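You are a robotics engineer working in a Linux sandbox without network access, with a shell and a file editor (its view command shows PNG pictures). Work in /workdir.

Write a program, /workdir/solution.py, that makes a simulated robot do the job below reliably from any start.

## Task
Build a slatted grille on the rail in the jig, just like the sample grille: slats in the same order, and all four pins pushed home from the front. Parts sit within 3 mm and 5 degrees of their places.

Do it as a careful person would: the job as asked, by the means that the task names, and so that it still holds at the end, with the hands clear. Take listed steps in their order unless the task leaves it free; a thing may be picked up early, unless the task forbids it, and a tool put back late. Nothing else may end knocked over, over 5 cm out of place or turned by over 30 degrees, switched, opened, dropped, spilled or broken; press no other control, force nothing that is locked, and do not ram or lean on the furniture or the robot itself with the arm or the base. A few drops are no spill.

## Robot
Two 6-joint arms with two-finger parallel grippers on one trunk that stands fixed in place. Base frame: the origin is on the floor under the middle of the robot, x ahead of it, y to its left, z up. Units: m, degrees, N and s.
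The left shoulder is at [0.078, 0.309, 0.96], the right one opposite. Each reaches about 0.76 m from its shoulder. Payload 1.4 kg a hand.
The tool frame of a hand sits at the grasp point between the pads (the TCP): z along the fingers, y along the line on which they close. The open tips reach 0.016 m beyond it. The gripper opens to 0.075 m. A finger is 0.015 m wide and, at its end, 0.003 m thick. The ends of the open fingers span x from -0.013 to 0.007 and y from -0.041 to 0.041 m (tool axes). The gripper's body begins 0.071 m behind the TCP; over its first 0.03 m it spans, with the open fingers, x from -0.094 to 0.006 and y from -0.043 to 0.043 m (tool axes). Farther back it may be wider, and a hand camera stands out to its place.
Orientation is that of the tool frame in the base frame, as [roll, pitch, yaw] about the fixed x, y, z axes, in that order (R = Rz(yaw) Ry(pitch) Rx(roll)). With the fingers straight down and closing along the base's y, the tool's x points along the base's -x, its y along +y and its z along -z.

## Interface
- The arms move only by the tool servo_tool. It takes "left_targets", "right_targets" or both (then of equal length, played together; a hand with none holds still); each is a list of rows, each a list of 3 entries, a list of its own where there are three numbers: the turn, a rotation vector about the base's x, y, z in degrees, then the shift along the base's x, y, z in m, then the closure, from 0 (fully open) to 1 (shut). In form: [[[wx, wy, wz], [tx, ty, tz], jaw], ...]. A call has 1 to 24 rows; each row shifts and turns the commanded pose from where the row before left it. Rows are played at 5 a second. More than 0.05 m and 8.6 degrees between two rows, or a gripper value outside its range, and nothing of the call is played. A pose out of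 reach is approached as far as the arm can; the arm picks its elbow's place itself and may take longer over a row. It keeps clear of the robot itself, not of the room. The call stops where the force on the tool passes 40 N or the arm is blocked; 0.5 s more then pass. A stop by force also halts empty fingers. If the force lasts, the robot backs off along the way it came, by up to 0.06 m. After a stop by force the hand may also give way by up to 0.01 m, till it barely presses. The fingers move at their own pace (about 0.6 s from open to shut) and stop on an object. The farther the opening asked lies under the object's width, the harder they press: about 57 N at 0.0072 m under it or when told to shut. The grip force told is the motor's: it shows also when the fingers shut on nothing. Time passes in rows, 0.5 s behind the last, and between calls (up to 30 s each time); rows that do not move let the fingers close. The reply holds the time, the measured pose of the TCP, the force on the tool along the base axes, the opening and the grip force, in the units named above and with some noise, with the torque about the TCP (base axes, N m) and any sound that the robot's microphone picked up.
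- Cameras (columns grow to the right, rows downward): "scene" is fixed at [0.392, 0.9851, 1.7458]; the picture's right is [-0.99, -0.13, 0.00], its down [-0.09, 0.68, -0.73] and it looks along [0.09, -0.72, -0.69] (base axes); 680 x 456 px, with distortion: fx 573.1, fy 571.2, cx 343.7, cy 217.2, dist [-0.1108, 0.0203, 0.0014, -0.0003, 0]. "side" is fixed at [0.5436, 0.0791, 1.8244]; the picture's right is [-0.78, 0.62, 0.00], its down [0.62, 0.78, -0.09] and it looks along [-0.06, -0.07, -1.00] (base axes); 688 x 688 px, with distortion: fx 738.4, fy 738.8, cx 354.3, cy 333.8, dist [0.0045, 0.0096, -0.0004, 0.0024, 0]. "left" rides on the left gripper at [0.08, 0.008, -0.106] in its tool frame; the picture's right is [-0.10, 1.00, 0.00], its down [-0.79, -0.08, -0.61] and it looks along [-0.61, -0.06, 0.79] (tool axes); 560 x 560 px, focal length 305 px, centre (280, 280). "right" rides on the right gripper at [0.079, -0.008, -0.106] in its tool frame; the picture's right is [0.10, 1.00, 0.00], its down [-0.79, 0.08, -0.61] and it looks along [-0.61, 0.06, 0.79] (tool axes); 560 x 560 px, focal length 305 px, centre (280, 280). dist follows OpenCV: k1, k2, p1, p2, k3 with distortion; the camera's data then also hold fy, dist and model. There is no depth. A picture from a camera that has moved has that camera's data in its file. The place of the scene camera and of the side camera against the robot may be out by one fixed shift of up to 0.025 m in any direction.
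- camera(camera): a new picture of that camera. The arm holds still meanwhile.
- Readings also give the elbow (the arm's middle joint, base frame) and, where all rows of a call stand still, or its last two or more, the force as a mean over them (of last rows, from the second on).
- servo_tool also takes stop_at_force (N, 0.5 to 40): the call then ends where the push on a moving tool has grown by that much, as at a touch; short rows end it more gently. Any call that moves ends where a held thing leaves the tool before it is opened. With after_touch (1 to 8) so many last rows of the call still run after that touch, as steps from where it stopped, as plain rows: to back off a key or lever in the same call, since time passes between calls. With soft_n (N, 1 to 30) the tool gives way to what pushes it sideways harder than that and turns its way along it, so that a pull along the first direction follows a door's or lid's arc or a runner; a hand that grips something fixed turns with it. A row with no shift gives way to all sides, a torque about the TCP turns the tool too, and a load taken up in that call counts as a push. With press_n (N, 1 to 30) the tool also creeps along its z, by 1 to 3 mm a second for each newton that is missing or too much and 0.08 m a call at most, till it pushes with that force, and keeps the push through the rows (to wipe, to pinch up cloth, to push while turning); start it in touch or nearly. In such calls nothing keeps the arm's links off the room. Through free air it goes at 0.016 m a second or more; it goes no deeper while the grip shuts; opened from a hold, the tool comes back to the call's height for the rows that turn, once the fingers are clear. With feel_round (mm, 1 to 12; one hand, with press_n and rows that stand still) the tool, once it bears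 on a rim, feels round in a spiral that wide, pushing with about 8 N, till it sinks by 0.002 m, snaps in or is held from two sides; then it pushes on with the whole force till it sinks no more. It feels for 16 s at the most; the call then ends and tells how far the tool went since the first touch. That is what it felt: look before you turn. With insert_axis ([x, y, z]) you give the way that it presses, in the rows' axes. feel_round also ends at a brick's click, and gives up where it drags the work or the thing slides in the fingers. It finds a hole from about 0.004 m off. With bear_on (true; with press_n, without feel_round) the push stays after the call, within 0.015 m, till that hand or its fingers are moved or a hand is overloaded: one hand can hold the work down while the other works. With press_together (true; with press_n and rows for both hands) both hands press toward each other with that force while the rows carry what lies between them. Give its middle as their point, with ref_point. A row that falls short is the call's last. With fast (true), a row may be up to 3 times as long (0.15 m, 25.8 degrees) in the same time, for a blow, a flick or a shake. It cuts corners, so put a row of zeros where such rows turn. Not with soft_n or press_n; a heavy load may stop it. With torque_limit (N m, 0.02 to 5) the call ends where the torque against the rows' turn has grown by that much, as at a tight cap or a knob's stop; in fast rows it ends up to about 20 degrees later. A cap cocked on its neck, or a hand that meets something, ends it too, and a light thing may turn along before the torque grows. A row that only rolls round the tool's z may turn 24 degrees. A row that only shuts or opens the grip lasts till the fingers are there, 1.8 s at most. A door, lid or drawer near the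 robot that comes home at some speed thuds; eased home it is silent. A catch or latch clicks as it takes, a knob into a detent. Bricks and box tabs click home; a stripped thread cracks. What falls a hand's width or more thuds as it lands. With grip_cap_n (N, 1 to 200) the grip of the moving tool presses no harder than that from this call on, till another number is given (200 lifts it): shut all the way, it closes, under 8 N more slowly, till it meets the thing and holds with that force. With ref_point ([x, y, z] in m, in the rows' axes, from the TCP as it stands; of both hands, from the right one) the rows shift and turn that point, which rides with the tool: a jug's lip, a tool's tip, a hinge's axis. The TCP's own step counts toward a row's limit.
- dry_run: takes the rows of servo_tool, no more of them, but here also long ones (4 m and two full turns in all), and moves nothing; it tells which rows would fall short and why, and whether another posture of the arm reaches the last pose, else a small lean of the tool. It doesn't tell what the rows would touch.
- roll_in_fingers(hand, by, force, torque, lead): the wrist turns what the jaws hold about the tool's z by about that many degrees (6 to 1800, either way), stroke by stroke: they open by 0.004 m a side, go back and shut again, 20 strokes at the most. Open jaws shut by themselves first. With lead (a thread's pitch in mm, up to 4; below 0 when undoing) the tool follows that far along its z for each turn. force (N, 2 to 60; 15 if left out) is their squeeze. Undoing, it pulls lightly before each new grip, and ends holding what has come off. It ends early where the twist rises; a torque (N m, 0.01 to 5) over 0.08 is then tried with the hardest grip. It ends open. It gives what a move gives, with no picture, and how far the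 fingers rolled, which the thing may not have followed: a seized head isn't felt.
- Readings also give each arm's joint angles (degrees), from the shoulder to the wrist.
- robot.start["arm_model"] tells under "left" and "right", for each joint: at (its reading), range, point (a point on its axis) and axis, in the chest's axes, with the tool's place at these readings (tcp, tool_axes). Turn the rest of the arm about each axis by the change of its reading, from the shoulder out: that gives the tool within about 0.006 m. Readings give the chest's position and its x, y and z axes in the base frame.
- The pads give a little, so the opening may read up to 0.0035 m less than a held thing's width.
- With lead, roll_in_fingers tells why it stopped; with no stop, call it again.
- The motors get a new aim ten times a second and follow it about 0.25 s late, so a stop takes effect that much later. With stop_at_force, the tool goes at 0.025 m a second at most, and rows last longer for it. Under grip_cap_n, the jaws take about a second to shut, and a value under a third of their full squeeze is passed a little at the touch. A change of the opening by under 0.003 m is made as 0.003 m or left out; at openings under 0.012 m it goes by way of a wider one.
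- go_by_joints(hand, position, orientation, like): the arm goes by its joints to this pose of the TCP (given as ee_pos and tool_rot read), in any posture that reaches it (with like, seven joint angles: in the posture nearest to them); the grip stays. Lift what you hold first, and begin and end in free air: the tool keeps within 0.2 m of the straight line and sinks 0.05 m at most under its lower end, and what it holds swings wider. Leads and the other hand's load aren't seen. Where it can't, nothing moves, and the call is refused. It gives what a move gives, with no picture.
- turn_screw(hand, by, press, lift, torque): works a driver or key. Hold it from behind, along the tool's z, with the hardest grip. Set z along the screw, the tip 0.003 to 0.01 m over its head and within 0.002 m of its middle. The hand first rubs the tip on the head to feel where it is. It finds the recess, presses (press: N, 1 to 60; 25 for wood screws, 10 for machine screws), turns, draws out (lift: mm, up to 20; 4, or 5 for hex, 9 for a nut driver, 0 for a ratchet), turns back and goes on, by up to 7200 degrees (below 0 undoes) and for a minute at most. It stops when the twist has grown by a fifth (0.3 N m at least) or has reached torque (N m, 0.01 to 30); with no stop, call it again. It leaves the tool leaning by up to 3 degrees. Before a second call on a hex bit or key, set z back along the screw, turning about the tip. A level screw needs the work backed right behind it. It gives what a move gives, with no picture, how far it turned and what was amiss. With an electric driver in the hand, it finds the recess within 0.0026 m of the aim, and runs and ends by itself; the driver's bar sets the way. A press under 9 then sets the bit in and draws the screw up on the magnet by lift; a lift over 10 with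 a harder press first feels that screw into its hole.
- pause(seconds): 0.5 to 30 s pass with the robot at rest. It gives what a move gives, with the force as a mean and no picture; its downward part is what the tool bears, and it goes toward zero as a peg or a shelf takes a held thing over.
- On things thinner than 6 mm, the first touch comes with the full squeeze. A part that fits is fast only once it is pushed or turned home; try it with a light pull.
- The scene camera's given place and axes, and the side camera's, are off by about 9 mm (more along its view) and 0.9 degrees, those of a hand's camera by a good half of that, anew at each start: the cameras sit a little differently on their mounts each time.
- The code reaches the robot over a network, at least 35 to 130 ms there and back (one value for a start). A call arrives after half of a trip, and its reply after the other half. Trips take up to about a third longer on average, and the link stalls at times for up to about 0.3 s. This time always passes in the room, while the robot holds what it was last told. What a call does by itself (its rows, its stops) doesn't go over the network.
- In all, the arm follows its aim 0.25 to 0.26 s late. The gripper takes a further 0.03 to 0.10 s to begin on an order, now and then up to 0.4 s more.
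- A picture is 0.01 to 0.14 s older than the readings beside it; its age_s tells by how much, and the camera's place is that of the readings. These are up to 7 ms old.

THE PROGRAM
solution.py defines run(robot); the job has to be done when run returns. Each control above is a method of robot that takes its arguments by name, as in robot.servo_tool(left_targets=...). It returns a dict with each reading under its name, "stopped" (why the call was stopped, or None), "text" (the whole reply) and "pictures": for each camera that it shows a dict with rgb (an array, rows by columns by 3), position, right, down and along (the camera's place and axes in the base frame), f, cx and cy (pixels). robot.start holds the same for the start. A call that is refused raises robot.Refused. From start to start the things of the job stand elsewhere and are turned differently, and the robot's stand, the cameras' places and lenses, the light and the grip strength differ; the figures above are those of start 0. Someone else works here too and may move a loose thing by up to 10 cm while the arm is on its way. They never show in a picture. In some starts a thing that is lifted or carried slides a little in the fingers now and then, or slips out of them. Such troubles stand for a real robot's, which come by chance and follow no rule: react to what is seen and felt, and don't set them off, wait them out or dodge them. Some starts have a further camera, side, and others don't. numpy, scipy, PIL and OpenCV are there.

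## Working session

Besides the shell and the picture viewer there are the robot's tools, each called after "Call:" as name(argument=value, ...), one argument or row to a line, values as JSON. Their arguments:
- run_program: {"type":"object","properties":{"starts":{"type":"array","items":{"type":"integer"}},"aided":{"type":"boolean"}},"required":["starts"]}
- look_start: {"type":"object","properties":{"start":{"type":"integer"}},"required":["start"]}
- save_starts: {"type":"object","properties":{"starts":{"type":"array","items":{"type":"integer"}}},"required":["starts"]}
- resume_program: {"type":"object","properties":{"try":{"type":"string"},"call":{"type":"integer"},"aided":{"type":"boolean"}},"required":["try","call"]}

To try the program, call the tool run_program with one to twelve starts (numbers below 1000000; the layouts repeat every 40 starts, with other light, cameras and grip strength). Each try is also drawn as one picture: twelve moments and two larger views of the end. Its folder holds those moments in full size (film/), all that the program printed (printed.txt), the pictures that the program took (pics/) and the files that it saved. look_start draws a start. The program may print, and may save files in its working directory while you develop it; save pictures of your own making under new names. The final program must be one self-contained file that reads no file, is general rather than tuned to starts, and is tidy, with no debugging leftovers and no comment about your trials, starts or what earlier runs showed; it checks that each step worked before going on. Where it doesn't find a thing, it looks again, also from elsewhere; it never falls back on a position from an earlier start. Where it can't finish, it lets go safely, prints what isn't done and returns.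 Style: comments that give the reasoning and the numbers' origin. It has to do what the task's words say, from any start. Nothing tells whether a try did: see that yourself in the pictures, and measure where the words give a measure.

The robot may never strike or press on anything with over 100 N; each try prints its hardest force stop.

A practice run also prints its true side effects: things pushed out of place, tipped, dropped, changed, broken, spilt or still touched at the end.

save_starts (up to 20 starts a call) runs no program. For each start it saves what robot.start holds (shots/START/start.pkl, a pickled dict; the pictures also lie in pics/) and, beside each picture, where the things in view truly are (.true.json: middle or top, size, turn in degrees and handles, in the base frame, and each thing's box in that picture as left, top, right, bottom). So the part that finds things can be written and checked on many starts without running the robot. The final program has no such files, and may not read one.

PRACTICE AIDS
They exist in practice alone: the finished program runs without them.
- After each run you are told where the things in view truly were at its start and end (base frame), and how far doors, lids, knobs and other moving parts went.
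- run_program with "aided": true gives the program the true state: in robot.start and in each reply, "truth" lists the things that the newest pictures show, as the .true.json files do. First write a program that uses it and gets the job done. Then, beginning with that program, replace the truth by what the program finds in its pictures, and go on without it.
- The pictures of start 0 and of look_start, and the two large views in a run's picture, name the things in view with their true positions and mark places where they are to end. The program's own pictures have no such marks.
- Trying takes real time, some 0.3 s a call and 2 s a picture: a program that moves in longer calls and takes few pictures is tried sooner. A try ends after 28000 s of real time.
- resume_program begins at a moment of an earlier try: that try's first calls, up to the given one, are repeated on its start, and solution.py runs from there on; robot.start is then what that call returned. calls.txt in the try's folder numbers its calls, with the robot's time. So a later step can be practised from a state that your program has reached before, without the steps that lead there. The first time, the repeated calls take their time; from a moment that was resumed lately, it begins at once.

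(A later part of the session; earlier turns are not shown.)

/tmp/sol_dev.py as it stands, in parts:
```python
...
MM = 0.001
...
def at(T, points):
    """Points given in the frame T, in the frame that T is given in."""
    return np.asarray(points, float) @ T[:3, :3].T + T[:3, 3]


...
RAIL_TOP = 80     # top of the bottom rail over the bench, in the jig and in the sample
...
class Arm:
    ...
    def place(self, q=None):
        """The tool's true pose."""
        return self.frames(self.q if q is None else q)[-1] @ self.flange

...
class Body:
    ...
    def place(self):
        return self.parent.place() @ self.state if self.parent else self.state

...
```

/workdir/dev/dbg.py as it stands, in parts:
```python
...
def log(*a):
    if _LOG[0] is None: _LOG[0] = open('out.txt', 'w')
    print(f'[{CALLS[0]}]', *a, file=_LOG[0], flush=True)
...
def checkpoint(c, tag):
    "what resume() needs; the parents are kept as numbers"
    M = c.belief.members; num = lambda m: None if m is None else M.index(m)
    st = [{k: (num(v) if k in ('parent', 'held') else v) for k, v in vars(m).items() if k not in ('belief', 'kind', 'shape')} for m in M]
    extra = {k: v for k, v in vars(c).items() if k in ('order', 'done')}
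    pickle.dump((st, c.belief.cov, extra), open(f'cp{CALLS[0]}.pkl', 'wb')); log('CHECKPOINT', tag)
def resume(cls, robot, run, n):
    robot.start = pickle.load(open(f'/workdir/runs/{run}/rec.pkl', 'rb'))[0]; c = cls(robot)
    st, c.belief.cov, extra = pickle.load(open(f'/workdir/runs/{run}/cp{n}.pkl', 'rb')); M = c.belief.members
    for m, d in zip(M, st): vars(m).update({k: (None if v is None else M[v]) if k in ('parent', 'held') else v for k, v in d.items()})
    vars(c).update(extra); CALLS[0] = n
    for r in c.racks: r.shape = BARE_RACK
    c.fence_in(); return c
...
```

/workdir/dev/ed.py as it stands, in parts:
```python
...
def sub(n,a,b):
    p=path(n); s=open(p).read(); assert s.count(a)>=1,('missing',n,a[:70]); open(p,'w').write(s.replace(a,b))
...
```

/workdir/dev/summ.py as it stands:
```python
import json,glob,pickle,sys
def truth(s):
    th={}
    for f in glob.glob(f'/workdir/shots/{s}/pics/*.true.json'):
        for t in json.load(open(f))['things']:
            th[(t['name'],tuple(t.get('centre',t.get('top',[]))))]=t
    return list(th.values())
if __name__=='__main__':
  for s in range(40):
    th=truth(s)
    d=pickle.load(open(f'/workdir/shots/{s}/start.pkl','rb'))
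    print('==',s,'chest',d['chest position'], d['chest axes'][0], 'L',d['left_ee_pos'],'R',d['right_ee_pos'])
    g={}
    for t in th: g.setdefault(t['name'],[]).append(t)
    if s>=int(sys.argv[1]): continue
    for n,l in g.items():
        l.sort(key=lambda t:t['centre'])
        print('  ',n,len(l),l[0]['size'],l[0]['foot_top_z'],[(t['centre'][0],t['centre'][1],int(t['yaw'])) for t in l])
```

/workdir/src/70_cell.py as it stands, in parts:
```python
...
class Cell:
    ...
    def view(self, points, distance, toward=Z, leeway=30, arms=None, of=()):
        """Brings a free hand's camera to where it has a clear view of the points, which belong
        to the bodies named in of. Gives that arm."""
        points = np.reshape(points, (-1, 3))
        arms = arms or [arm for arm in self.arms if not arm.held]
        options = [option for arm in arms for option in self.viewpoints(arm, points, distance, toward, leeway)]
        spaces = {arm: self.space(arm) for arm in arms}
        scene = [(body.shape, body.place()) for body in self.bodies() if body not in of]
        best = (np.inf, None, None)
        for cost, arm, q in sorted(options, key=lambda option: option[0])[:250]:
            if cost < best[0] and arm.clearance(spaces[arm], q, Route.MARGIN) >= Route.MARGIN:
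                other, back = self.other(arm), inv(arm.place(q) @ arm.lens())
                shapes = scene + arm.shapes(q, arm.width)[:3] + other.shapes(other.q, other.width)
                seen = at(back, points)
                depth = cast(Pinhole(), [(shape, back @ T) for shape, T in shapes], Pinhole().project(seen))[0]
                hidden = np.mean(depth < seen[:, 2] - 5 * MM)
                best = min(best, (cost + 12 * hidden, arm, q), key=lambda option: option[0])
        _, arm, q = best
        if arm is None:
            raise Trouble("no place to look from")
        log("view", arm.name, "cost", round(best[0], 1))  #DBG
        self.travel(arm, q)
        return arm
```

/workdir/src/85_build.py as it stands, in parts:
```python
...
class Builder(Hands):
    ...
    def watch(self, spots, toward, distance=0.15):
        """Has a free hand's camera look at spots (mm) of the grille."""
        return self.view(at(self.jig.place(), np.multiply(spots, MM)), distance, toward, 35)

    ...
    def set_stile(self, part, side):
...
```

```bash
cd /workdir; cat src/80_grasp.py src/85_build.py; cat dev/dbg.py exp/t4.py
```

```text
# ----------------------------------------------------------------------------
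# Grasps
# ----------------------------------------------------------------------------

class Grasp:
    """A hold on a part, in the part's frame. The hand comes along the way, tilted about the line
    on which it closes, until its leading corner is at the depth past the part's origin."""

    def __init__(self, kind, way, closing, depth, along, tilt):
        turn = np.transpose([np.cross(closing, way), closing, way]) @ rot(Y * tilt * DEG)
        pad = turn @ (0, 0, 9 * MM)
        sideways = Y * along * MM - pad + way * (pad @ way)
        self.tool = pose(sideways + way * (depth - (TIP @ turn.T @ way).max()), turn)
        self.way, self.span = way, 2 * abs(kind.half @ closing)
        self.cost = (tilt / 40) ** 2 + abs(along) / 80


def bar_grasps(kind, ways, closings, alongs, tilts):
    """The tips go 4 mm past a slat's far face, and 18 mm onto anything deeper."""
    return [Grasp(kind, way, closing, min(abs(kind.half @ way) + 4 * MM, 18 * MM - abs(kind.half @ way)), *rest)
            for way, closing, *rest in itertools.product(ways, closings, alongs, tilts)]


@functools.cache
def fitting_grasps(kind):
    """Grasps from the grille's front, where the hand has room all the way down between the stiles."""
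    if kind is PIN:
        return [Grasp(kind, -Z, Y, -1.5 * MM, 0, tilt) for tilt in range(-45, 46, 5)]
    alongs = range(-30, 31, 10) if kind is STILE else (-12, 0, 12)
    return bar_grasps(kind, [X], [Z, -Z], alongs, range(-45, 46, 15))


@functools.cache
def passing_grasps(kind):
    """Grasps that leave a bar's middle free for the other hand."""
    alongs, tilts = (-80, -62, -45, 45, 62, 80), range(-50, 51, 10)
    alongs = [along for along in alongs if abs(along) * MM < kind.half[1] - 0.015]
    return bar_grasps(kind, [X], [Z, -Z], alongs, tilts) + bar_grasps(kind, [Z, -Z], [X], alongs, tilts)


@functools.cache
def meeting_places():
    """Poses of a part between the arms; about one in a hundred suits a given pair of grasps."""
    random, count = np.random.default_rng(0), 60000
    return poses(random.uniform((0.26, -0.13, BENCH + 0.06), (0.48, 0.13, BENCH + 0.34), (count, 3)),
                 Rotation.random(count, random).as_rotvec())


class Hands(Survey):
    """Picks parts up and passes them from hand to hand."""

    HOVER = 30 * MM   # from where a hand goes straight in, and to where it comes straight out
    SPARE = 16 * MM   # how much wider than a part the fingers open

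    def strain(self, arm, q):
        """A cost for postures that reach across the robot or come near the joints' ends;
        infinite beyond the room kept there."""
        room = arm.room(q)
        cost = (2 * self.ROOM / np.maximum(room, self.ROOM)) ** 2 + (q[..., 0] / (60 * DEG)) ** 4
        return np.where(room > self.ROOM, cost, np.inf)

    def fittings(self, part, stations, arms, grasps=None):
        """Ways to hold a part so that it can be led through the stations: (cost, arm, grasp,
        the stations turned to suit)."""
        grasps = grasps or fitting_grasps(part.kind)
        turned_stations = np.array(stations)[None] @ part.kind.same[:, None]
        found = []
        for arm in arms:
            space = self.space(arm, alone=True, without=[part])
            for grasp in grasps:
                postures = arm.solve(self.jig.place() @ turned_stations @ grasp.tool)
                costs = grasp.cost + self.strain(arm, postures).max(1)
                for i in cheapest(costs):
                    if all(arm.clearance(space, q, 2 * MM, grasp.span + 4 * MM) > MM for q in postures[i]):
                        found.append((costs[i], arm, grasp, turned_stations[i]))
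                        break
        return sorted(found, key=lambda entry: entry[0])

    def picks(self, part, arm, grasps, skews=((0, 0, 0),), most=1):
        """Ways to pick a part up: (cost, arm, grasp, the tool's pose on the part, the opening).
        A skewed hand (degrees about the part's axes) turns the part to its pads as it shuts."""
        T, space = part.place(), self.space(arm, alone=True, without=[part])
        below = part.parent if part.parent in self.racks + [self.block] else None
        floor = at(below.place(), below.shape.corners)[:, 2].max() if below else at(T, part.shape.corners)[:, 2].min()
        options = [(grasp, same, skew) for grasp in grasps for same in part.kind.same
                   if (T @ same)[2, :3] @ grasp.way < -0.6 for skew in skews]
        if not options:
            return []
        holds = np.array([same @ grasp.tool for grasp, same, _ in options])
        turns = np.array([skew for _, _, skew in options]) * DEG
        pivots = holds[:, :3, 3] * Y
        tools = T @ poses(pivots, turns) @ poses(-pivots, np.zeros(3)) @ holds
        spans = np.array([grasp.span for grasp, _, _ in options])
        openings = np.minimum(spans + self.SPARE + 0.04 * np.linalg.norm(turns, axis=1), FULL_OPENING)
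        lowest = carried(tools, TIP)[..., 2].min(1) - np.abs(tools[:, 2, 1]) * (openings / 2 + 2 * MM)
        tools[:, 2, 3] += np.maximum(0, floor + MM - lowest)
        postures = arm.solve(np.stack([tools, shifted(tools, Z * self.HOVER)], 1))
        costs = [grasp.cost for grasp, _, _ in options] + self.strain(arm, postures).max(1) \
            + 14 * np.linalg.norm(turns, axis=1)
        free = (i for i in cheapest(costs)[:300]
                if arm.clearance(space, postures[i, 0], MM, openings[i]) > 0.5 * MM
                and space.clearance(arm.shapes(postures[i, 0], 0)[2:-1], 0.008) >= 0.008
                and arm.clearance(space, postures[i, 1], 0.008, openings[i]) >= 0.008)
        return [(costs[i], arm, options[i][0], inv(T) @ tools[i], openings[i]) for i in itertools.islice(free, most)]

    def meeting(self, part, giver, held, grasp, then):
        """Where the giver, holding the part with its tool at held, can offer it to the other
        hand's grasp: low over the clear bench before the jig, and near the posture that the taker
        goes to then. Gives a cost and the part's pose, or None."""
        taker, opening = self.other(giver), grasp.span + self.SPARE
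        hands = Space(hand_shapes(held, 2 * abs(part.kind.half @ held[:3, 1]) + self.SPARE))
        if hands.clearance(hand_shapes(grasp.tool, opening), 0.012, bench=-1) < 0.012:
            return None
        places = meeting_places()
        costs = 10 * (places[:, 2, 3] - BENCH + np.abs(places[:, 0, 3] - self.jig.place()[0, 3] + 0.13))
        postures = []
        for arm, tool, away, near in ((giver, held, held[:3, 2], giver.q), (taker, grasp.tool, grasp.way, then)):
            likely = arm.room(arm.angles(places @ tool)) > self.ROOM
            places, costs, postures = places[likely], costs[likely], [q[likely] for q in postures]
            postures.append(arm.solve(places[:, None] @ np.array([tool, shifted(tool, -away * self.HOVER)])))
            costs += self.strain(arm, postures[-1]).max(1) + stride(postures[-1][:, 0], near)
        space = self.space(giver, alone=True, without=[part])
        for i in cheapest(costs)[:150]:
            if space.clearance([(part.shape, places[i])], 0.02) >= 0.02 and all(
                    arm.clearance(space, q, 0.02, opening) >= 0.02
                    for arm, own in zip((giver, taker), postures) for q in own[i]):
                mine, yours = ([arm.shapes(q, opening) for q in own[i]] for arm, own in zip((giver, taker), postures))
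                if all(Space(a).clearance(b, gap) >= gap for a, b, gap in (
                        (mine[0], yours[1], 0.012), (mine[1], yours[0], 0.012),
                        (mine[0], yours[0][4:], 0.03), (mine[0][4:], yours[0], 0.03))):
                    return costs[i], places[i]
        return None

    def handings(self, part, giver, held, takes):
        """Ways to pass a part on into one of the takes, each a (cost, grasp, posture to go on to)."""
        for (cost, grasp, then), same in itertools.product(takes, part.kind.same):
            found = self.meeting(part, giver, inv(same) @ held, grasp, then)
            if found:
                yield cost + found[0], same, grasp, found[1]

    # --- acting

    def clasp(self, arm, part):
        """Shuts the hand on a part, which turns flat to the pads. Tells whether it is there."""
        self.grip(arm, 0)
        T = inv(arm.place()) @ part.place()
        face = unit(T[1, :3] * (1, 1, 0)) if part.kind is PIN else max((X, -X, Z, -Z), key=lambda v: T[1, :3] @ v)
        if abs(arm.width + MM - 2 * norm(part.kind.half * face)) > 3.2 * MM:
            return False
        nearest = at(T, at(inv(T), TIP.mean(0)) * (Z if part.kind is PIN else Y))
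        turn = rotvec(Rotation.align_vectors([Y], [T[:3, :3] @ face])[0].as_matrix())
        T = shifted(turned(T, turn, nearest), -Y * nearest)
        arm.held = part.put(arm.place() @ T, doubt((1.5, 0.3, 1.5), (1.5, 1.5, 1), inv(T)), arm)
        return True

    def confirm(self, shot, part, slack):
        """Tells whether the shot shows the part, where it was believed to be or within the slack."""
        if shot.agreement[part] > 0.8:
            return True
        self.freeze(shot, without=[part])
        T, scan = part.place(), Scan([shot])
        twists = self.random.multivariate_normal(np.zeros(6), slack, 600)
        tries = T @ poses(twists[:, :3], twists[:, 3:])
        starts = [T, *tries[np.argsort(-scan.outlined(part.shape, tries, 3 * MM))[:4]]]
        T, agreement, _ = max((polish([shot], part.kind, T, slack / 4) for T in starts), key=lambda fit: fit[1])
        log("  confirm", part.kind.name, round(shot.agreement[part], 2), round(agreement, 2), mmdeg(twist_between(part.place(), T)))  #DBG
        if agreement > max(0.5, shot.agreement[part]):
            part.put(T, slack / 16, part.parent)
            self.learn(shot)
        return shot.agreement[part] > 0.5

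    def check_hold(self, arm, slid=2.0):
        """Measures afresh how the part sits in the fingers, where it may have slid (mm)."""
        part = arm.held
        if arm.width > 2.5 * MM:
            slack = doubt((slid, 0.1, slid), (slid / 4, slid, slid / 4), inv(part.state))
            part.loosen(slack)
            if self.confirm(self.look(arm), part, 9 * slack):
                return
        self.lose(part)

    def lose(self, part):
        for arm in self.arms:
            if arm.held is part:
                arm.held = None
        part.put(part.place(), doubt(0, 0)).known = False
        raise Trouble(f"the {part.kind.name} is not where it was")

    def pick(self, part, arm, tool, opening):
        self.grip(arm, opening)
        self.make_way(arm, [arm.solve(part.place() @ tool)])
        self.travel(arm, arm.solve(shifted(part.place() @ tool, Z * self.HOVER)))
        slack = doubt((2, 2, 0.2), (0.5, 0.5, 1), level(part.place()))
        part.loosen(slack)
        if not self.confirm(self.look(arm), part, 4 * slack):
            self.lose(part)
        self.reach(arm, part.place() @ tool)
        caught = self.clasp(arm, part)
        if not caught:
            self.grip(arm, opening)
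        self.glide(arm, shifted(arm.aim(), Z * self.HOVER), 5 * MM)
        if not caught:
            self.lose(part)
        self.check_hold(arm)

    def hand_over(self, part, grasp, place):
        giver = part.parent
        taker, opening = self.other(giver), grasp.span + self.SPARE
        self.grip(taker, opening)
        self.travel(giver, giver.solve(place @ inv(part.state)))
        self.check_hold(giver)
        self.travel(taker, taker.solve(part.place() @ shifted(grasp.tool, -grasp.way * self.HOVER)))
        self.look(taker)
        self.reach(taker, part.place() @ grasp.tool)
        if not self.clasp(taker, part):
            self.grip(taker, opening)
            self.glide(taker, part.place() @ shifted(grasp.tool, -grasp.way * self.HOVER))
            raise Trouble(f"the {taker.name} hand missed the {part.kind.name}")
        self.let_go(giver, self.SPARE)
        self.check_hold(taker)

    def let_go(self, arm, spare, way=None):
        """Opens the fingers by the spare width and draws the hand back."""
        arm.held = None
        self.grip(arm, arm.width + spare)
        self.glide(arm, shifted(arm.aim(), -(arm.aim()[:3, 2] if way is None else way) * self.HOVER), 6 * MM)

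    def take_up(self, part, fittings):
        """Picks the part up in a fitting grasp, or else in one from which it can be passed on."""
        options = [(cost + pick[0], *pick[1:]) for cost, arm, grasp, _ in fittings
                   for pick in self.picks(part, arm, [grasp])]
        skews = [(0, 0, 0)] if part.parent else [(0, y, z) for y in range(-30, 31, 10) for z in range(-30, 31, 15)]
        if not options and part.kind is not PIN:
            picks = [pick for arm in self.arms for pick in self.picks(part, arm, passing_grasps(part.kind), skews, 12)]
            options = list(itertools.islice(
                (pick for pick in sorted(picks, key=lambda pick: pick[0])
                 if any(self.handings(part, pick[1], pick[2].tool, self.takes(fittings, pick[1])[:8]))), 1))
        if not options:
            raise Trouble(f"no way to pick up the {part.kind.name}")
        cost, arm, grasp, tool, opening = min(options, key=lambda option: option[0])
        log("PICK", part.kind.name, arm.name, round(cost, 1), mmdeg(twist_between(np.eye(4), tool)), (arm.solve(part.place() @ tool) / DEG).round())  #DBG
        self.pick(part, arm, tool, opening)

    def fetch(self, part, stations):
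        """Gets the part into a hand that can lead it through the stations. Gives those, turned to
        suit the grasp."""
        fittings = self.fittings(part, stations, self.arms)
        if part.parent not in self.arms:
            self.take_up(part, fittings)
        for _ in range(3):
            arm = part.parent
            usual, same = min(itertools.product(fitting_grasps(part.kind), part.kind.same), key=lambda pair: norm(
                twist_between(inv(part.state @ pair[1]), pair[0].tool) * (10, 10, 10, 1, 1, 1)))
            part.rename(same)
            actual = copy.copy(usual)
            actual.tool = inv(part.state)
            if actual.tool[:3, 1] @ usual.tool[:3, 1] > 0.9 and norm((actual.tool - usual.tool)[:3, 3]) < 0.015:
                for _, _, _, turned_stations in self.fittings(part, stations, [arm], [actual]):
                    return turned_stations
            self.pass_on(part, self.takes(fittings, arm))
        raise Trouble(f"no good hold on the {part.kind.name}")

    def takes(self, fittings, giver):
        return [(cost, grasp, arm.solve(self.jig.place() @ stations[0] @ grasp.tool))
                for cost, arm, grasp, stations in fittings if arm is not giver]

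    def pass_on(self, part, takes):
        """Hands the part over into one of the takes, or else into a grasp to hand it back from."""
        giver = part.parent
        others = [(grasp.cost, grasp, Arm.EASY) for grasp in passing_grasps(part.kind) if grasp.cost < 1.2]
        for choice in (takes, others):
            options = list(itertools.islice(self.handings(part, giver, inv(part.state), choice), 8))
            if options:
                cost, same, grasp, place = min(options, key=lambda option: option[0])
                part.rename(same)
                log("PASS", round(cost, 1), place[:3, 3].round(2), place[:3, 1].round(1), grasp.tool[:3, 2].round(1), round(grasp.tool[1, 3] / MM), (giver.solve(place @ inv(part.state)) / DEG).round(), (self.other(giver).solve(place @ grasp.tool) / DEG).round())  #DBG
                return self.hand_over(part, grasp, place)
        raise Trouble(f"no way to pass the {part.kind.name} to the other hand")


def cheapest(costs):
    """The numbers of the finite costs, from the least up."""
    return np.argsort(costs)[:np.isfinite(costs).sum()]


# ----------------------------------------------------------------------------
# Building the grille. Places are poses on the jig.
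# ----------------------------------------------------------------------------

def up(T, mm):
    return shifted(T, Z * mm * MM)


def stile_place(side):
    return pose(np.array([0, side * STILE_Y, RAIL_TOP + SHOULDER]) * MM) @ spin(X, 90 * side)


def pin_place(side, height):
    return pose(np.array([-9, side * JOINT_Y, height]) * MM) @ spin(Y, -90)


STILE_TOP = RAIL_TOP + 2 * SHOULDER
RAIL_PLACE = up(np.eye(4), STILE_TOP + 16)


class Builder(Hands):
    def tool_for(self, part, place):
        return self.jig.place() @ place @ inv(part.state)

    def bring(self, part, stations):
        """Fetches the part and carries it to the first station. Gives the stations turned to suit."""
        stations = self.fetch(part, stations)
        arm = part.parent
        self.make_way(arm, arm.solve(self.tool_for(part, stations)))
        self.travel(arm, arm.solve(self.tool_for(part, stations[0])))
        self.check_hold(arm)
        return stations

    def stile_stations(self, side):
        place = stile_place(side)
        return [shifted(up(place, TENON + 14), -side * 18 * MM * Y), up(place, TENON + 5), place]

    def slat_stations(self, part, stack):
        half = part.kind.half[2] / MM
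        return [up(pose((-0.03, 0, 0)), STILE_TOP + half + 40), up(np.eye(4), STILE_TOP + half + 35), up(np.eye(4), stack + half + 7.5)]

    def rail_stations(self):
        return [up(RAIL_PLACE, TENON + 20), up(RAIL_PLACE, 8)]

    def pin_stations(self, side, height):
        return [shifted(pin_place(side, height), -X * back * MM) for back in (40, 4)]

    def on_jig(self, part):
        return inv(self.jig.place()) @ part.place()

    def miss(self, part, place, spots):
        """How far (mm) those bits of the part that should be at the spots are from there."""
        spots = np.multiply(spots, MM)
        return (at(self.on_jig(part) @ inv(place), spots) - spots) / MM

    def watch(self, spots, toward, distance=0.15):
        """Has a free hand's camera look at spots (mm) of the grille."""
        return self.view(at(self.jig.place(), np.multiply(spots, MM)), distance, toward, 35)

    def line_up(self, part, place, spots, within):
        """Holds the part at a place in free air, correcting by both cameras."""
        arm = part.parent
        for attempt in range(4):
            self.settle(arm, self.tool_for(part, place))
            for eye in (arm, self.other(arm)):
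                self.look(eye)
            log("  miss", self.miss(part, place, spots).round(1).tolist())  #DBG
            if np.all(np.abs(self.miss(part, place, spots)) < within):
                break

    def lead(self, part, places, shake=0.35, **options):
        return self.slide(part.parent, self.tool_for(part, np.array(places)), shake, **options)

    def set_stile(self, part, side):
        _, entry, place = self.bring(part, self.stile_stations(side))
        arm, y = part.parent, side * JOINT_Y
        self.glide(arm, self.tool_for(part, shifted(entry, np.array([0, -4 * side, 3]) * MM)))
        self.watch([(-4, y - side * 7, RAIL_TOP + z) for z in (0, 8, 16)], (-0.4, -side, 0.5))
        self.line_up(part, entry, [(0, y, RAIL_TOP + 5)], (0.6, 0.6, 2))
        self.lead(part, [up(entry, -mm) for mm in range(1, 12)])
        log("PRESS", self.miss(part, place, [(0, y, RAIL_TOP - TENON)]).round(1))  #DBG
        for radius in (1.5, 3, 4.5):
            if self.miss(part, place, (0, y, 0))[2] < TENON - 2.5:
                break
            angles = np.arange(24) * np.pi / 4
            self.lead(part, [shifted(entry, np.array([radius * np.cos(a), radius * np.sin(a), -11]) * MM) for a in angles[1:]] + [up(entry, -11)])
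            log("WIGGLE", radius, self.miss(part, place, [(0, y, RAIL_TOP - TENON)]).round(1))  #DBG
        for eye in self.arms:
            self.look(eye)
        log("SEEN", self.miss(part, place, [(0, y, RAIL_TOP - TENON), (0, y, STILE_TOP)]).round(1).tolist())  #DBG
        if self.miss(part, place, (0, y, 0))[2] > TENON - 2:
            raise Trouble("the tenon didn't go in")
        for last in (8, 0, -6, -12):
            self.glide(arm, self.tool_for(part, up(place, last)), 1.5 * MM, 0.35)
            log("DOWN", last, self.miss(part, place, [(0, y, RAIL_TOP - TENON), (0, y, STILE_TOP)]).round(1).tolist())  #DBG
        self.glide(arm, self.tool_for(part, up(place, -1)), 3 * MM, 0.35)
        part.put(self.jig.place() @ place, doubt(1, 1), self.jig).built = True
        self.let_go(arm, self.SPARE, X)
        for eye in self.arms:
            self.look(eye)
        log("SET", self.miss(part, place, [(0, y, RAIL_TOP - TENON), (0, y, STILE_TOP)]).round(1).tolist())  #DBG


# ---- development helpers
import pickle, time, os, traceback
np.set_printoptions(precision=4, suppress=True, linewidth=200)
_LOG = [None]; CALLS = [0]; _T0 = time.time()
def log(*a):
    if _LOG[0] is None: _LOG[0] = open('out.txt', 'w')
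    print(f'[{CALLS[0]}]', *a, file=_LOG[0], flush=True)
def mmdeg(t): return np.r_[t[:3] / MM, t[3:] / DEG].round(1)
def log_move(c, arm, n):
    r = c.reply; T = arm.read_pose(r)
    log(' mv', arm.name[0], n, f"t={r['time_s']:.0f}", 'err', ((T - arm.command)[:3, 3] / MM).round(1), (rotvec(T[:3, :3] @ arm.command[:3, :3].T) / DEG).round(1),
        'F', r[arm.name + '_wrist_force'], 'w', round(arm.width / MM, 1), r[arm.name + '_grasp_force'], r['stopped'] or '', [l[:150] for l in r['text'].splitlines() if not l.startswith(('time_s', 'left_', 'right_', 'chest'))] or '')
def draw(shot, name):
    E, off, _, tr = shot.debug; sc = 2
    im = cv2.resize(np.ascontiguousarray(np.asarray(shot.raw, np.uint8)[:, :, ::-1]), None, fx=sc, fy=sc, interpolation=cv2.INTER_CUBIC)
    for u, t in zip(E.pixel + off[:, None] * E.across, tr):
        cv2.circle(im, tuple(int(k) for k in np.clip(((u + .5) * sc - .5) * 16, -1e6, 1e6).round()), 14, (0, 255, 0) if t > .4 else (255, 0, 255), -1, cv2.LINE_AA, 4)
    cv2.imwrite(name, im[::-1, ::-1], [cv2.IMWRITE_JPEG_QUALITY, 80])
def log_shot(c, shot, fit):
    nm = lambda t: ''.join(w[:2] for w in t.kind.name.split()) if hasattr(t, 'kind') else 'F'
    new = shot.place(); ch = fit.change; fit.undo(); old = shot.place(); fit.apply(ch); F = pose([0, 0, .15])
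    log(' pic', shot.arm.name[0], 'cam', mmdeg(twist_between(old @ F, new @ F)), ' '.join(f'{nm(t)}:{shot.agreement[t]:.2f}' for t in shot.seen if shot.seen[t] > 3))
    draw(shot, f'o{CALLS[0]:04d}.jpg')
class Counted:
    def __init__(s, robot): s.robot = robot; s.start = robot.start; s.Refused = robot.Refused; s.rec = []
    def __getattr__(s, name):
        def call(**k):
            CALLS[0] += 1; r = getattr(s.robot, name)(**k)
            s.rec.append((CALLS[0], name, k, {a: ({n: {x: y for x, y in p.items() if x != 'rgb'} for n, p in b.items()} if a == 'pictures' else b) for a, b in r.items()}))
            if r.get('truth'): s.truth = r['truth']
            return r
        return call
def checkpoint(c, tag):
    "what resume() needs; the parents are kept as numbers"
    M = c.belief.members; num = lambda m: None if m is None else M.index(m)
    st = [{k: (num(v) if k in ('parent', 'held') else v) for k, v in vars(m).items() if k not in ('belief', 'kind', 'shape')} for m in M]
    extra = {k: v for k, v in vars(c).items() if k in ('order', 'done')}
    pickle.dump((st, c.belief.cov, extra), open(f'cp{CALLS[0]}.pkl', 'wb')); log('CHECKPOINT', tag)
def resume(cls, robot, run, n):
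    robot.start = pickle.load(open(f'/workdir/runs/{run}/rec.pkl', 'rb'))[0]; c = cls(robot)
    st, c.belief.cov, extra = pickle.load(open(f'/workdir/runs/{run}/cp{n}.pkl', 'rb')); M = c.belief.members
    for m, d in zip(M, st): vars(m).update({k: (None if v is None else M[v]) if k in ('parent', 'held') else v for k, v in d.items()})
    vars(c).update(extra); CALLS[0] = n
    for r in c.racks: r.shape = BARE_RACK
    c.fence_in(); return c
def dev(main):
    def run(robot):
        robot = Counted(robot)
        try: main(robot)
        except Exception: log(traceback.format_exc()); print(traceback.format_exc()[-120:])
        log('real', round(time.time() - _T0), 'cpu', round(time.process_time()))
        pickle.dump((robot.start, robot.rec), open('rec.pkl', 'wb'))
    return run
def check(c, truth):
    "compare with the true places (after removing the common shift)"
    D = []
    for t in truth:
        k = [b for b in c.bodies() if b.kind.name.split()[-1] == t['name'].split()[-1] and ('slat' not in t['name'] or b.kind.name == t['name'])]
        D.append(min([b.place()[:3, 3] - t['centre'] for b in k] or [np.ones(3)], key=norm))
    D = np.array(D)[:, :2]; m = np.median(D, 0)
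    return (m / MM).round(1), [(t['name'], (d / MM).round()) for t, d in zip(truth, D - m) if norm(d) > 6 * MM]
def run(robot):
    c=Builder(robot); c.find_fixtures(); c.order=c.read_sample(); c.find_parts(); checkpoint(c,'survey')
    for p,side in zip(c.parts,(1,-1)):
        c.set_stile(p,side); checkpoint(c,'stile'); log([t for t in robot.truth if 'stile' in t['name']])
```

View /workdir/runs/015_start17/o0056.jpg

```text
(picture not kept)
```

View /workdir/runs/015_start17/film.png

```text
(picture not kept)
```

```bash
cd /workdir; cat dev/ed.py; cat build.py; cat dev/dry.py; cat dev/lib.py; cat py
cat > /tmp/e.py <<'EOF'
from ed import *
sub('70','''        for cost, arm, q in sorted(options, key=lambda option: option[0])[:250]:
''','''        for cost, arm, q in sorted(options, key=lambda option: option[0]):
''')
sub('85','''        self.watch([(-4, y - side * 7, RAIL_TOP + z) for z in (0, 8, 16)], (-0.4, -side, 0.5))
''','''        self.watch([(-10, y, RAIL_TOP + z) for z in (0, 40, 80, 120)])
''')
sub('85','''    def watch(self, spots, toward, distance=0.15):
        """Has a free hand's camera look at spots (mm) of the grille."""
        return self.view(at(self.jig.place(), np.multiply(spots, MM)), distance, toward, 35)
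''','''    def watch(self, spots, distance=0.16):
        """Has the free hand's camera look from its side at spots (mm) of the grille."""
        arm = next(arm for arm in self.arms if not arm.held)
        return self.view(at(self.jig.place(), np.multiply(spots, MM)), distance, (-0.4, arm.side, 0.4), 30, [arm])
''')
EOF
./py /tmp/e.py
cat > exp/t4.py <<'EOF'
def run(robot):
    c=resume(Builder, robot, '015_start17', 46)
    for p,side in zip(c.parts,(1,-1)):
        c.set_stile(p,side); checkpoint(c,'stile'); log([t for t in robot.truth if 'stile' in t['name']])
EOF
./build.py exp/t4.py
```

```text
import glob
def path(n): return glob.glob(f'/workdir/src/{n}*.py')[0] if n[0].isdigit() else '/workdir/'+n
def sub(n,a,b):
    p=path(n); s=open(p).read(); assert s.count(a)>=1,('missing',n,a[:70]); open(p,'w').write(s.replace(a,b))
def cut(n,a,z,b):
    "replaces from a up to (not including) z; z=None: to the end"
    p=path(n); s=open(p).read(); i=s.index(a); j=len(s) if z is None else s.index(z,i+1); open(p,'w').write(s[:i]+b+s[j:])
#!/usr/bin/env python3
# build.py            -> development build (logs, overlays)
# build.py final      -> tidy build
# build.py exp/x.py   -> development build with an experiment's run()
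import glob,sys
src=''.join(open(f).read() for f in sorted(glob.glob('/workdir/src/*.py')))
arg=sys.argv[1] if len(sys.argv)>1 else None
if arg=='final': src=''.join(l for l in src.splitlines(True) if '#DBG' not in l)
else: src+=open('/workdir/dev/dbg.py').read()+(open(arg).read() if arg else '')+'\nrun = dev(run)\n'
open('/workdir/solution.py','w').write(src); compile(src,'solution.py','exec')
# plans the whole job on the true layouts with a perfect robot and no pictures
from lib import *
from S import *
import summ,time
class Bot:
    Refused=RuntimeError
    def __init__(s,n): s.start=pickle.load(open(f'/workdir/shots/{n}/start.pkl','rb'))
class Seen(dict):
    def __missing__(s,k): return 1.
class Dry(S.Builder):
    rows=0
    def play(s,arm,postures,opening=None,**k):
        if opening is not None: arm.width=arm.opening=opening
        arm.q=postures[-1]; arm.command=arm.as_read(arm.q); s.rows+=len(postures)+4; return True
    def look(s,arm): sh=types.SimpleNamespace(agreement=Seen(),seen=Seen(),arm=arm); s.rows+=10; return sh
    def clasp(s,arm,part):
        T=inv(arm.place())@part.place(); face=X if part.kind is PIN else max((X,Z),key=lambda v:abs(T[1,:3]@v)); g=s.grip
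        s.grip=lambda a,o:g(a,2*part.kind.half@face-MM); r=super().clasp(arm,part); del s.grip; return r
def make(n):
    c=Dry(Bot(n)); th=summ.truth(n); b=min(t['centre'] for t in th if t['name']=='white slat'); o=np.array([b[0],b[1]+.27,.74]); d=doubt(0,0)
    for f,p in zip(c.fixtures,[(.19,0,0),(.39,.2,0),(.095,.27,0),(.095,-.27,0),(.265,.27,0)]): f.put(pose(o+p),d)
    c.sample.state=c.sample.state@spin(Z,-12)
    for r in c.racks: r.shape=BARE_RACK
    c.fence_in()
    for t in th:
        if 'stile' in t['name']: c.missing(STILE)[0].put(pose(t['centre'])@spin(Z,t['yaw'])@FLAT,d)
        if 'top' in t['name']: c.missing(RAIL)[0].put(pose(t['centre'])@spin(Z,t['yaw']+90),d)
    for p in c.missing(STILE): p.put(pose(o+(-.0,0,.009))@FLAT,d)
    for p in c.missing(RAIL): p.put(pose(o+(.3,-.2,.016)),d)
    for k,p in enumerate(c.parts[3:14]):
        r=c.racks[k>4]; p.put(r.place()@pose((SLOTS[k if k<5 else k-5]*MM,0,.008+p.kind.half[2])),d,r)
    for y,p in zip(SOCKETS,c.parts[14:]): p.put(c.block.place()@pose((0,y*MM,.021)),d,c.block)
    return c
def job(c):
    for side,p in zip((1,-1),c.parts): yield p,c.stile_stations(side),stile_place(side)
    h=80
    for k in (8,3,12,4,9,5,10,6,13,7,11):
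        p=c.parts[k]; w=p.kind.half[2]/MM; yield p,c.slat_stations(p,h),up(np.eye(4),h+w); h+=2*w
    yield c.parts[2],c.rail_stations(),RAIL_PLACE
    for p,(hh,side) in zip(c.parts[14:],itertools.product((69,270),(1,-1))): yield p,c.pin_stations(side,hh),pin_place(side,hh)
if __name__=='__main__':
  for n in map(int,sys.argv[1:]):
    os.makedirs(f'/tmp/dry/{n}',exist_ok=True); os.chdir(f'/tmp/dry/{n}'); S._LOG[0]=None; c=make(n); out=[]; t=time.time()
    for p,st,place in job(c):
        try: c.bring(p,st); out.append(p.parent.name[0])
        except Trouble as e: out.append(f'[{e}]')
        for a in c.arms: a.held=None; c.play(a,[a.parked])
        p.put(c.jig.place()@place,doubt(0,0),c.jig)
    print(n,c.jig.place()[:2,3],''.join(out),round(time.time()-t),'s',c.rows//5,flush=True)
import glob,types,numpy as np,cv2,pickle,os,sys
def source(): return ''.join(open(f).read() for f in sorted(glob.glob('/workdir/src/*.py')))+open('/workdir/dev/dbg.py').read()
_p=f'/tmp/sol_dev.py'; open(_p,'w').write(source())
S=types.ModuleType('S'); sys.modules['S']=S; exec(compile(source(),_p,'exec'),S.__dict__)
def tile(ims,cols,out='/workdir/dev/a.png'):
    ims=list(ims)
    while len(ims)%cols: ims.append(np.zeros_like(ims[0]))
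    cv2.imwrite(out,np.vstack([np.hstack(ims[i:i+cols]) for i in range(0,len(ims),cols)]))
class Done(Exception): pass
class Replay:
    "hands out a run's pictures in order, whatever is asked"
    Refused=RuntimeError
    def __init__(s,run):
        s.dir='/workdir/runs/'+run; s.start,s.rec=pickle.load(open(s.dir+'/rec.pkl','rb')); s.i=0
        F=sorted((f for f in glob.glob(s.dir+'/pics/*.png') if '/000_' not in f),key=lambda f:int(os.path.basename(f).split('_')[0])); s.files=dict(zip([r[0] for r in s.rec if r[1]=='camera'][::-1],F[::-1]))
        d='/tmp/rp/'+run; os.makedirs(d,exist_ok=True); os.chdir(d); S._LOG[0]=None
    def shots(s,c,first=0,last=10**9):
        for n,name,k,r in s.rec:
            if not first<n<=last: continue
            S.CALLS[0]=n
            if name=='camera':
                cam=k['camera']; s.now={'pictures':{cam:dict(r['pictures'][cam],rgb=cv2.imread(s.files[n])[:,:,::-1])}}
                yield c.shoot(c.arms[cam=='right'])
            else: c.take(r)
    def camera(s,camera): return s.now
def wire(shot,scene,sc=3,col=(0,255,0)):
    im=cv2.resize(np.ascontiguousarray(np.asarray(shot.raw,np.uint8)[:,:,::-1]),None,fx=sc,fy=sc,interpolation=cv2.INTER_CUBIC)
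    im=(255*(im/255.)**.7).astype(np.uint8)
    for sh,T in scene:
        for so in sh.solids:
            p=S.at(T,so.probes); p=p[p[:,2]>.02]
            for u in shot.project(p): cv2.circle(im,tuple(int(k) for k in np.clip(((u+.5)*sc-.5)*16,-1e6,1e6)),20,col,-1,cv2.LINE_AA,4)
    return im
def crop(im,u,h):
    im=np.pad(im,((h,h),(h,h),(0,0))); x,y=np.clip(np.int_(u),0,im.shape[0]-2*h); return im[y:y+2*h,x:x+2*h][::-1,::-1]
#!/bin/bash
PYTHONPATH=/workdir/dev:$PYTHONPATH exec python3 "$@"
```

Call:
resume_program(
  try="015_start17",
  call=46,
  aided=true,
)

```text
start 17: the program ran to its end; ended at 225 s after 74 calls; force stops 0; side effects: none; picture: runs/016_start17/film.png
truly, at the start (base frame, m): grille stile middle [0.304, 0.042, 0.749], turned -12.0 degrees; grille stile middle [0.415, -0.002, 0.749], turned -1.0 degrees; white slat middle [0.305, -0.25, 0.754], turned -90.0 degrees; beech slat middle [0.305, 0.29, 0.758], turned -90.0 degrees; walnut slat middle [0.457, -0.25, 0.754], turned -90.0 degrees; beech slat middle [0.343, 0.29, 0.758], turned -90.0 degrees; white slat middle [0.343, -0.25, 0.754], turned -90.0 degrees; beech slat middle [0.381, 0.29, 0.758], turned -90.0 degrees; white slat middle [0.381, -0.25, 0.754], turned -90.0 degrees; beech slat middle [0.419, 0.29, 0.758], turned -90.0 degrees; walnut slat middle [0.495, -0.25, 0.754], turned -90.0 degrees; beech slat middle [0.457, 0.29, 0.758], turned -90.0 degrees; white slat middle [0.419, -0.25, 0.754], turned -90.0 degrees; top grille rail middle [0.709, -0.12, 0.756], turned -62.0 degrees; walnut pin middle [0.57, 0.358, 0.757], turned -90.0 degrees; walnut pin middle [0.57, 0.313, 0.757], turned -90.0 degrees
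truly, at the end (base frame, m): grille stile middle [0.495, -0.067, 0.909], turned 90.0 degrees; grille stile middle [0.495, 0.107, 0.909], turned -90.0 degrees; white slat middle [0.305, -0.25, 0.754], turned -90.0 degrees; beech slat middle [0.305, 0.29, 0.758], turned -90.0 degrees; walnut slat middle [0.457, -0.25, 0.754], turned -90.0 degrees; beech slat middle [0.343, 0.29, 0.758], turned -90.0 degrees; white slat middle [0.343, -0.25, 0.754], turned -90.0 degrees; beech slat middle [0.381, 0.29, 0.758], turned -90.0 degrees; white slat middle [0.381, -0.25, 0.754], turned -90.0 degrees; beech slat middle [0.419, 0.29, 0.758], turned -90.0 degrees; walnut slat middle [0.495, -0.25, 0.754], turned -90.0 degrees; beech slat middle [0.457, 0.29, 0.758], turned -90.0 degrees; white slat middle [0.419, -0.25, 0.754], turned -90.0 degrees; top grille rail middle [0.709, -0.12, 0.756], turned -62.0 degrees; walnut pin middle [0.57, 0.358, 0.757], turned -90.0 degrees; walnut pin middle [0.57, 0.313, 0.757], turned -90.0 degrees
```

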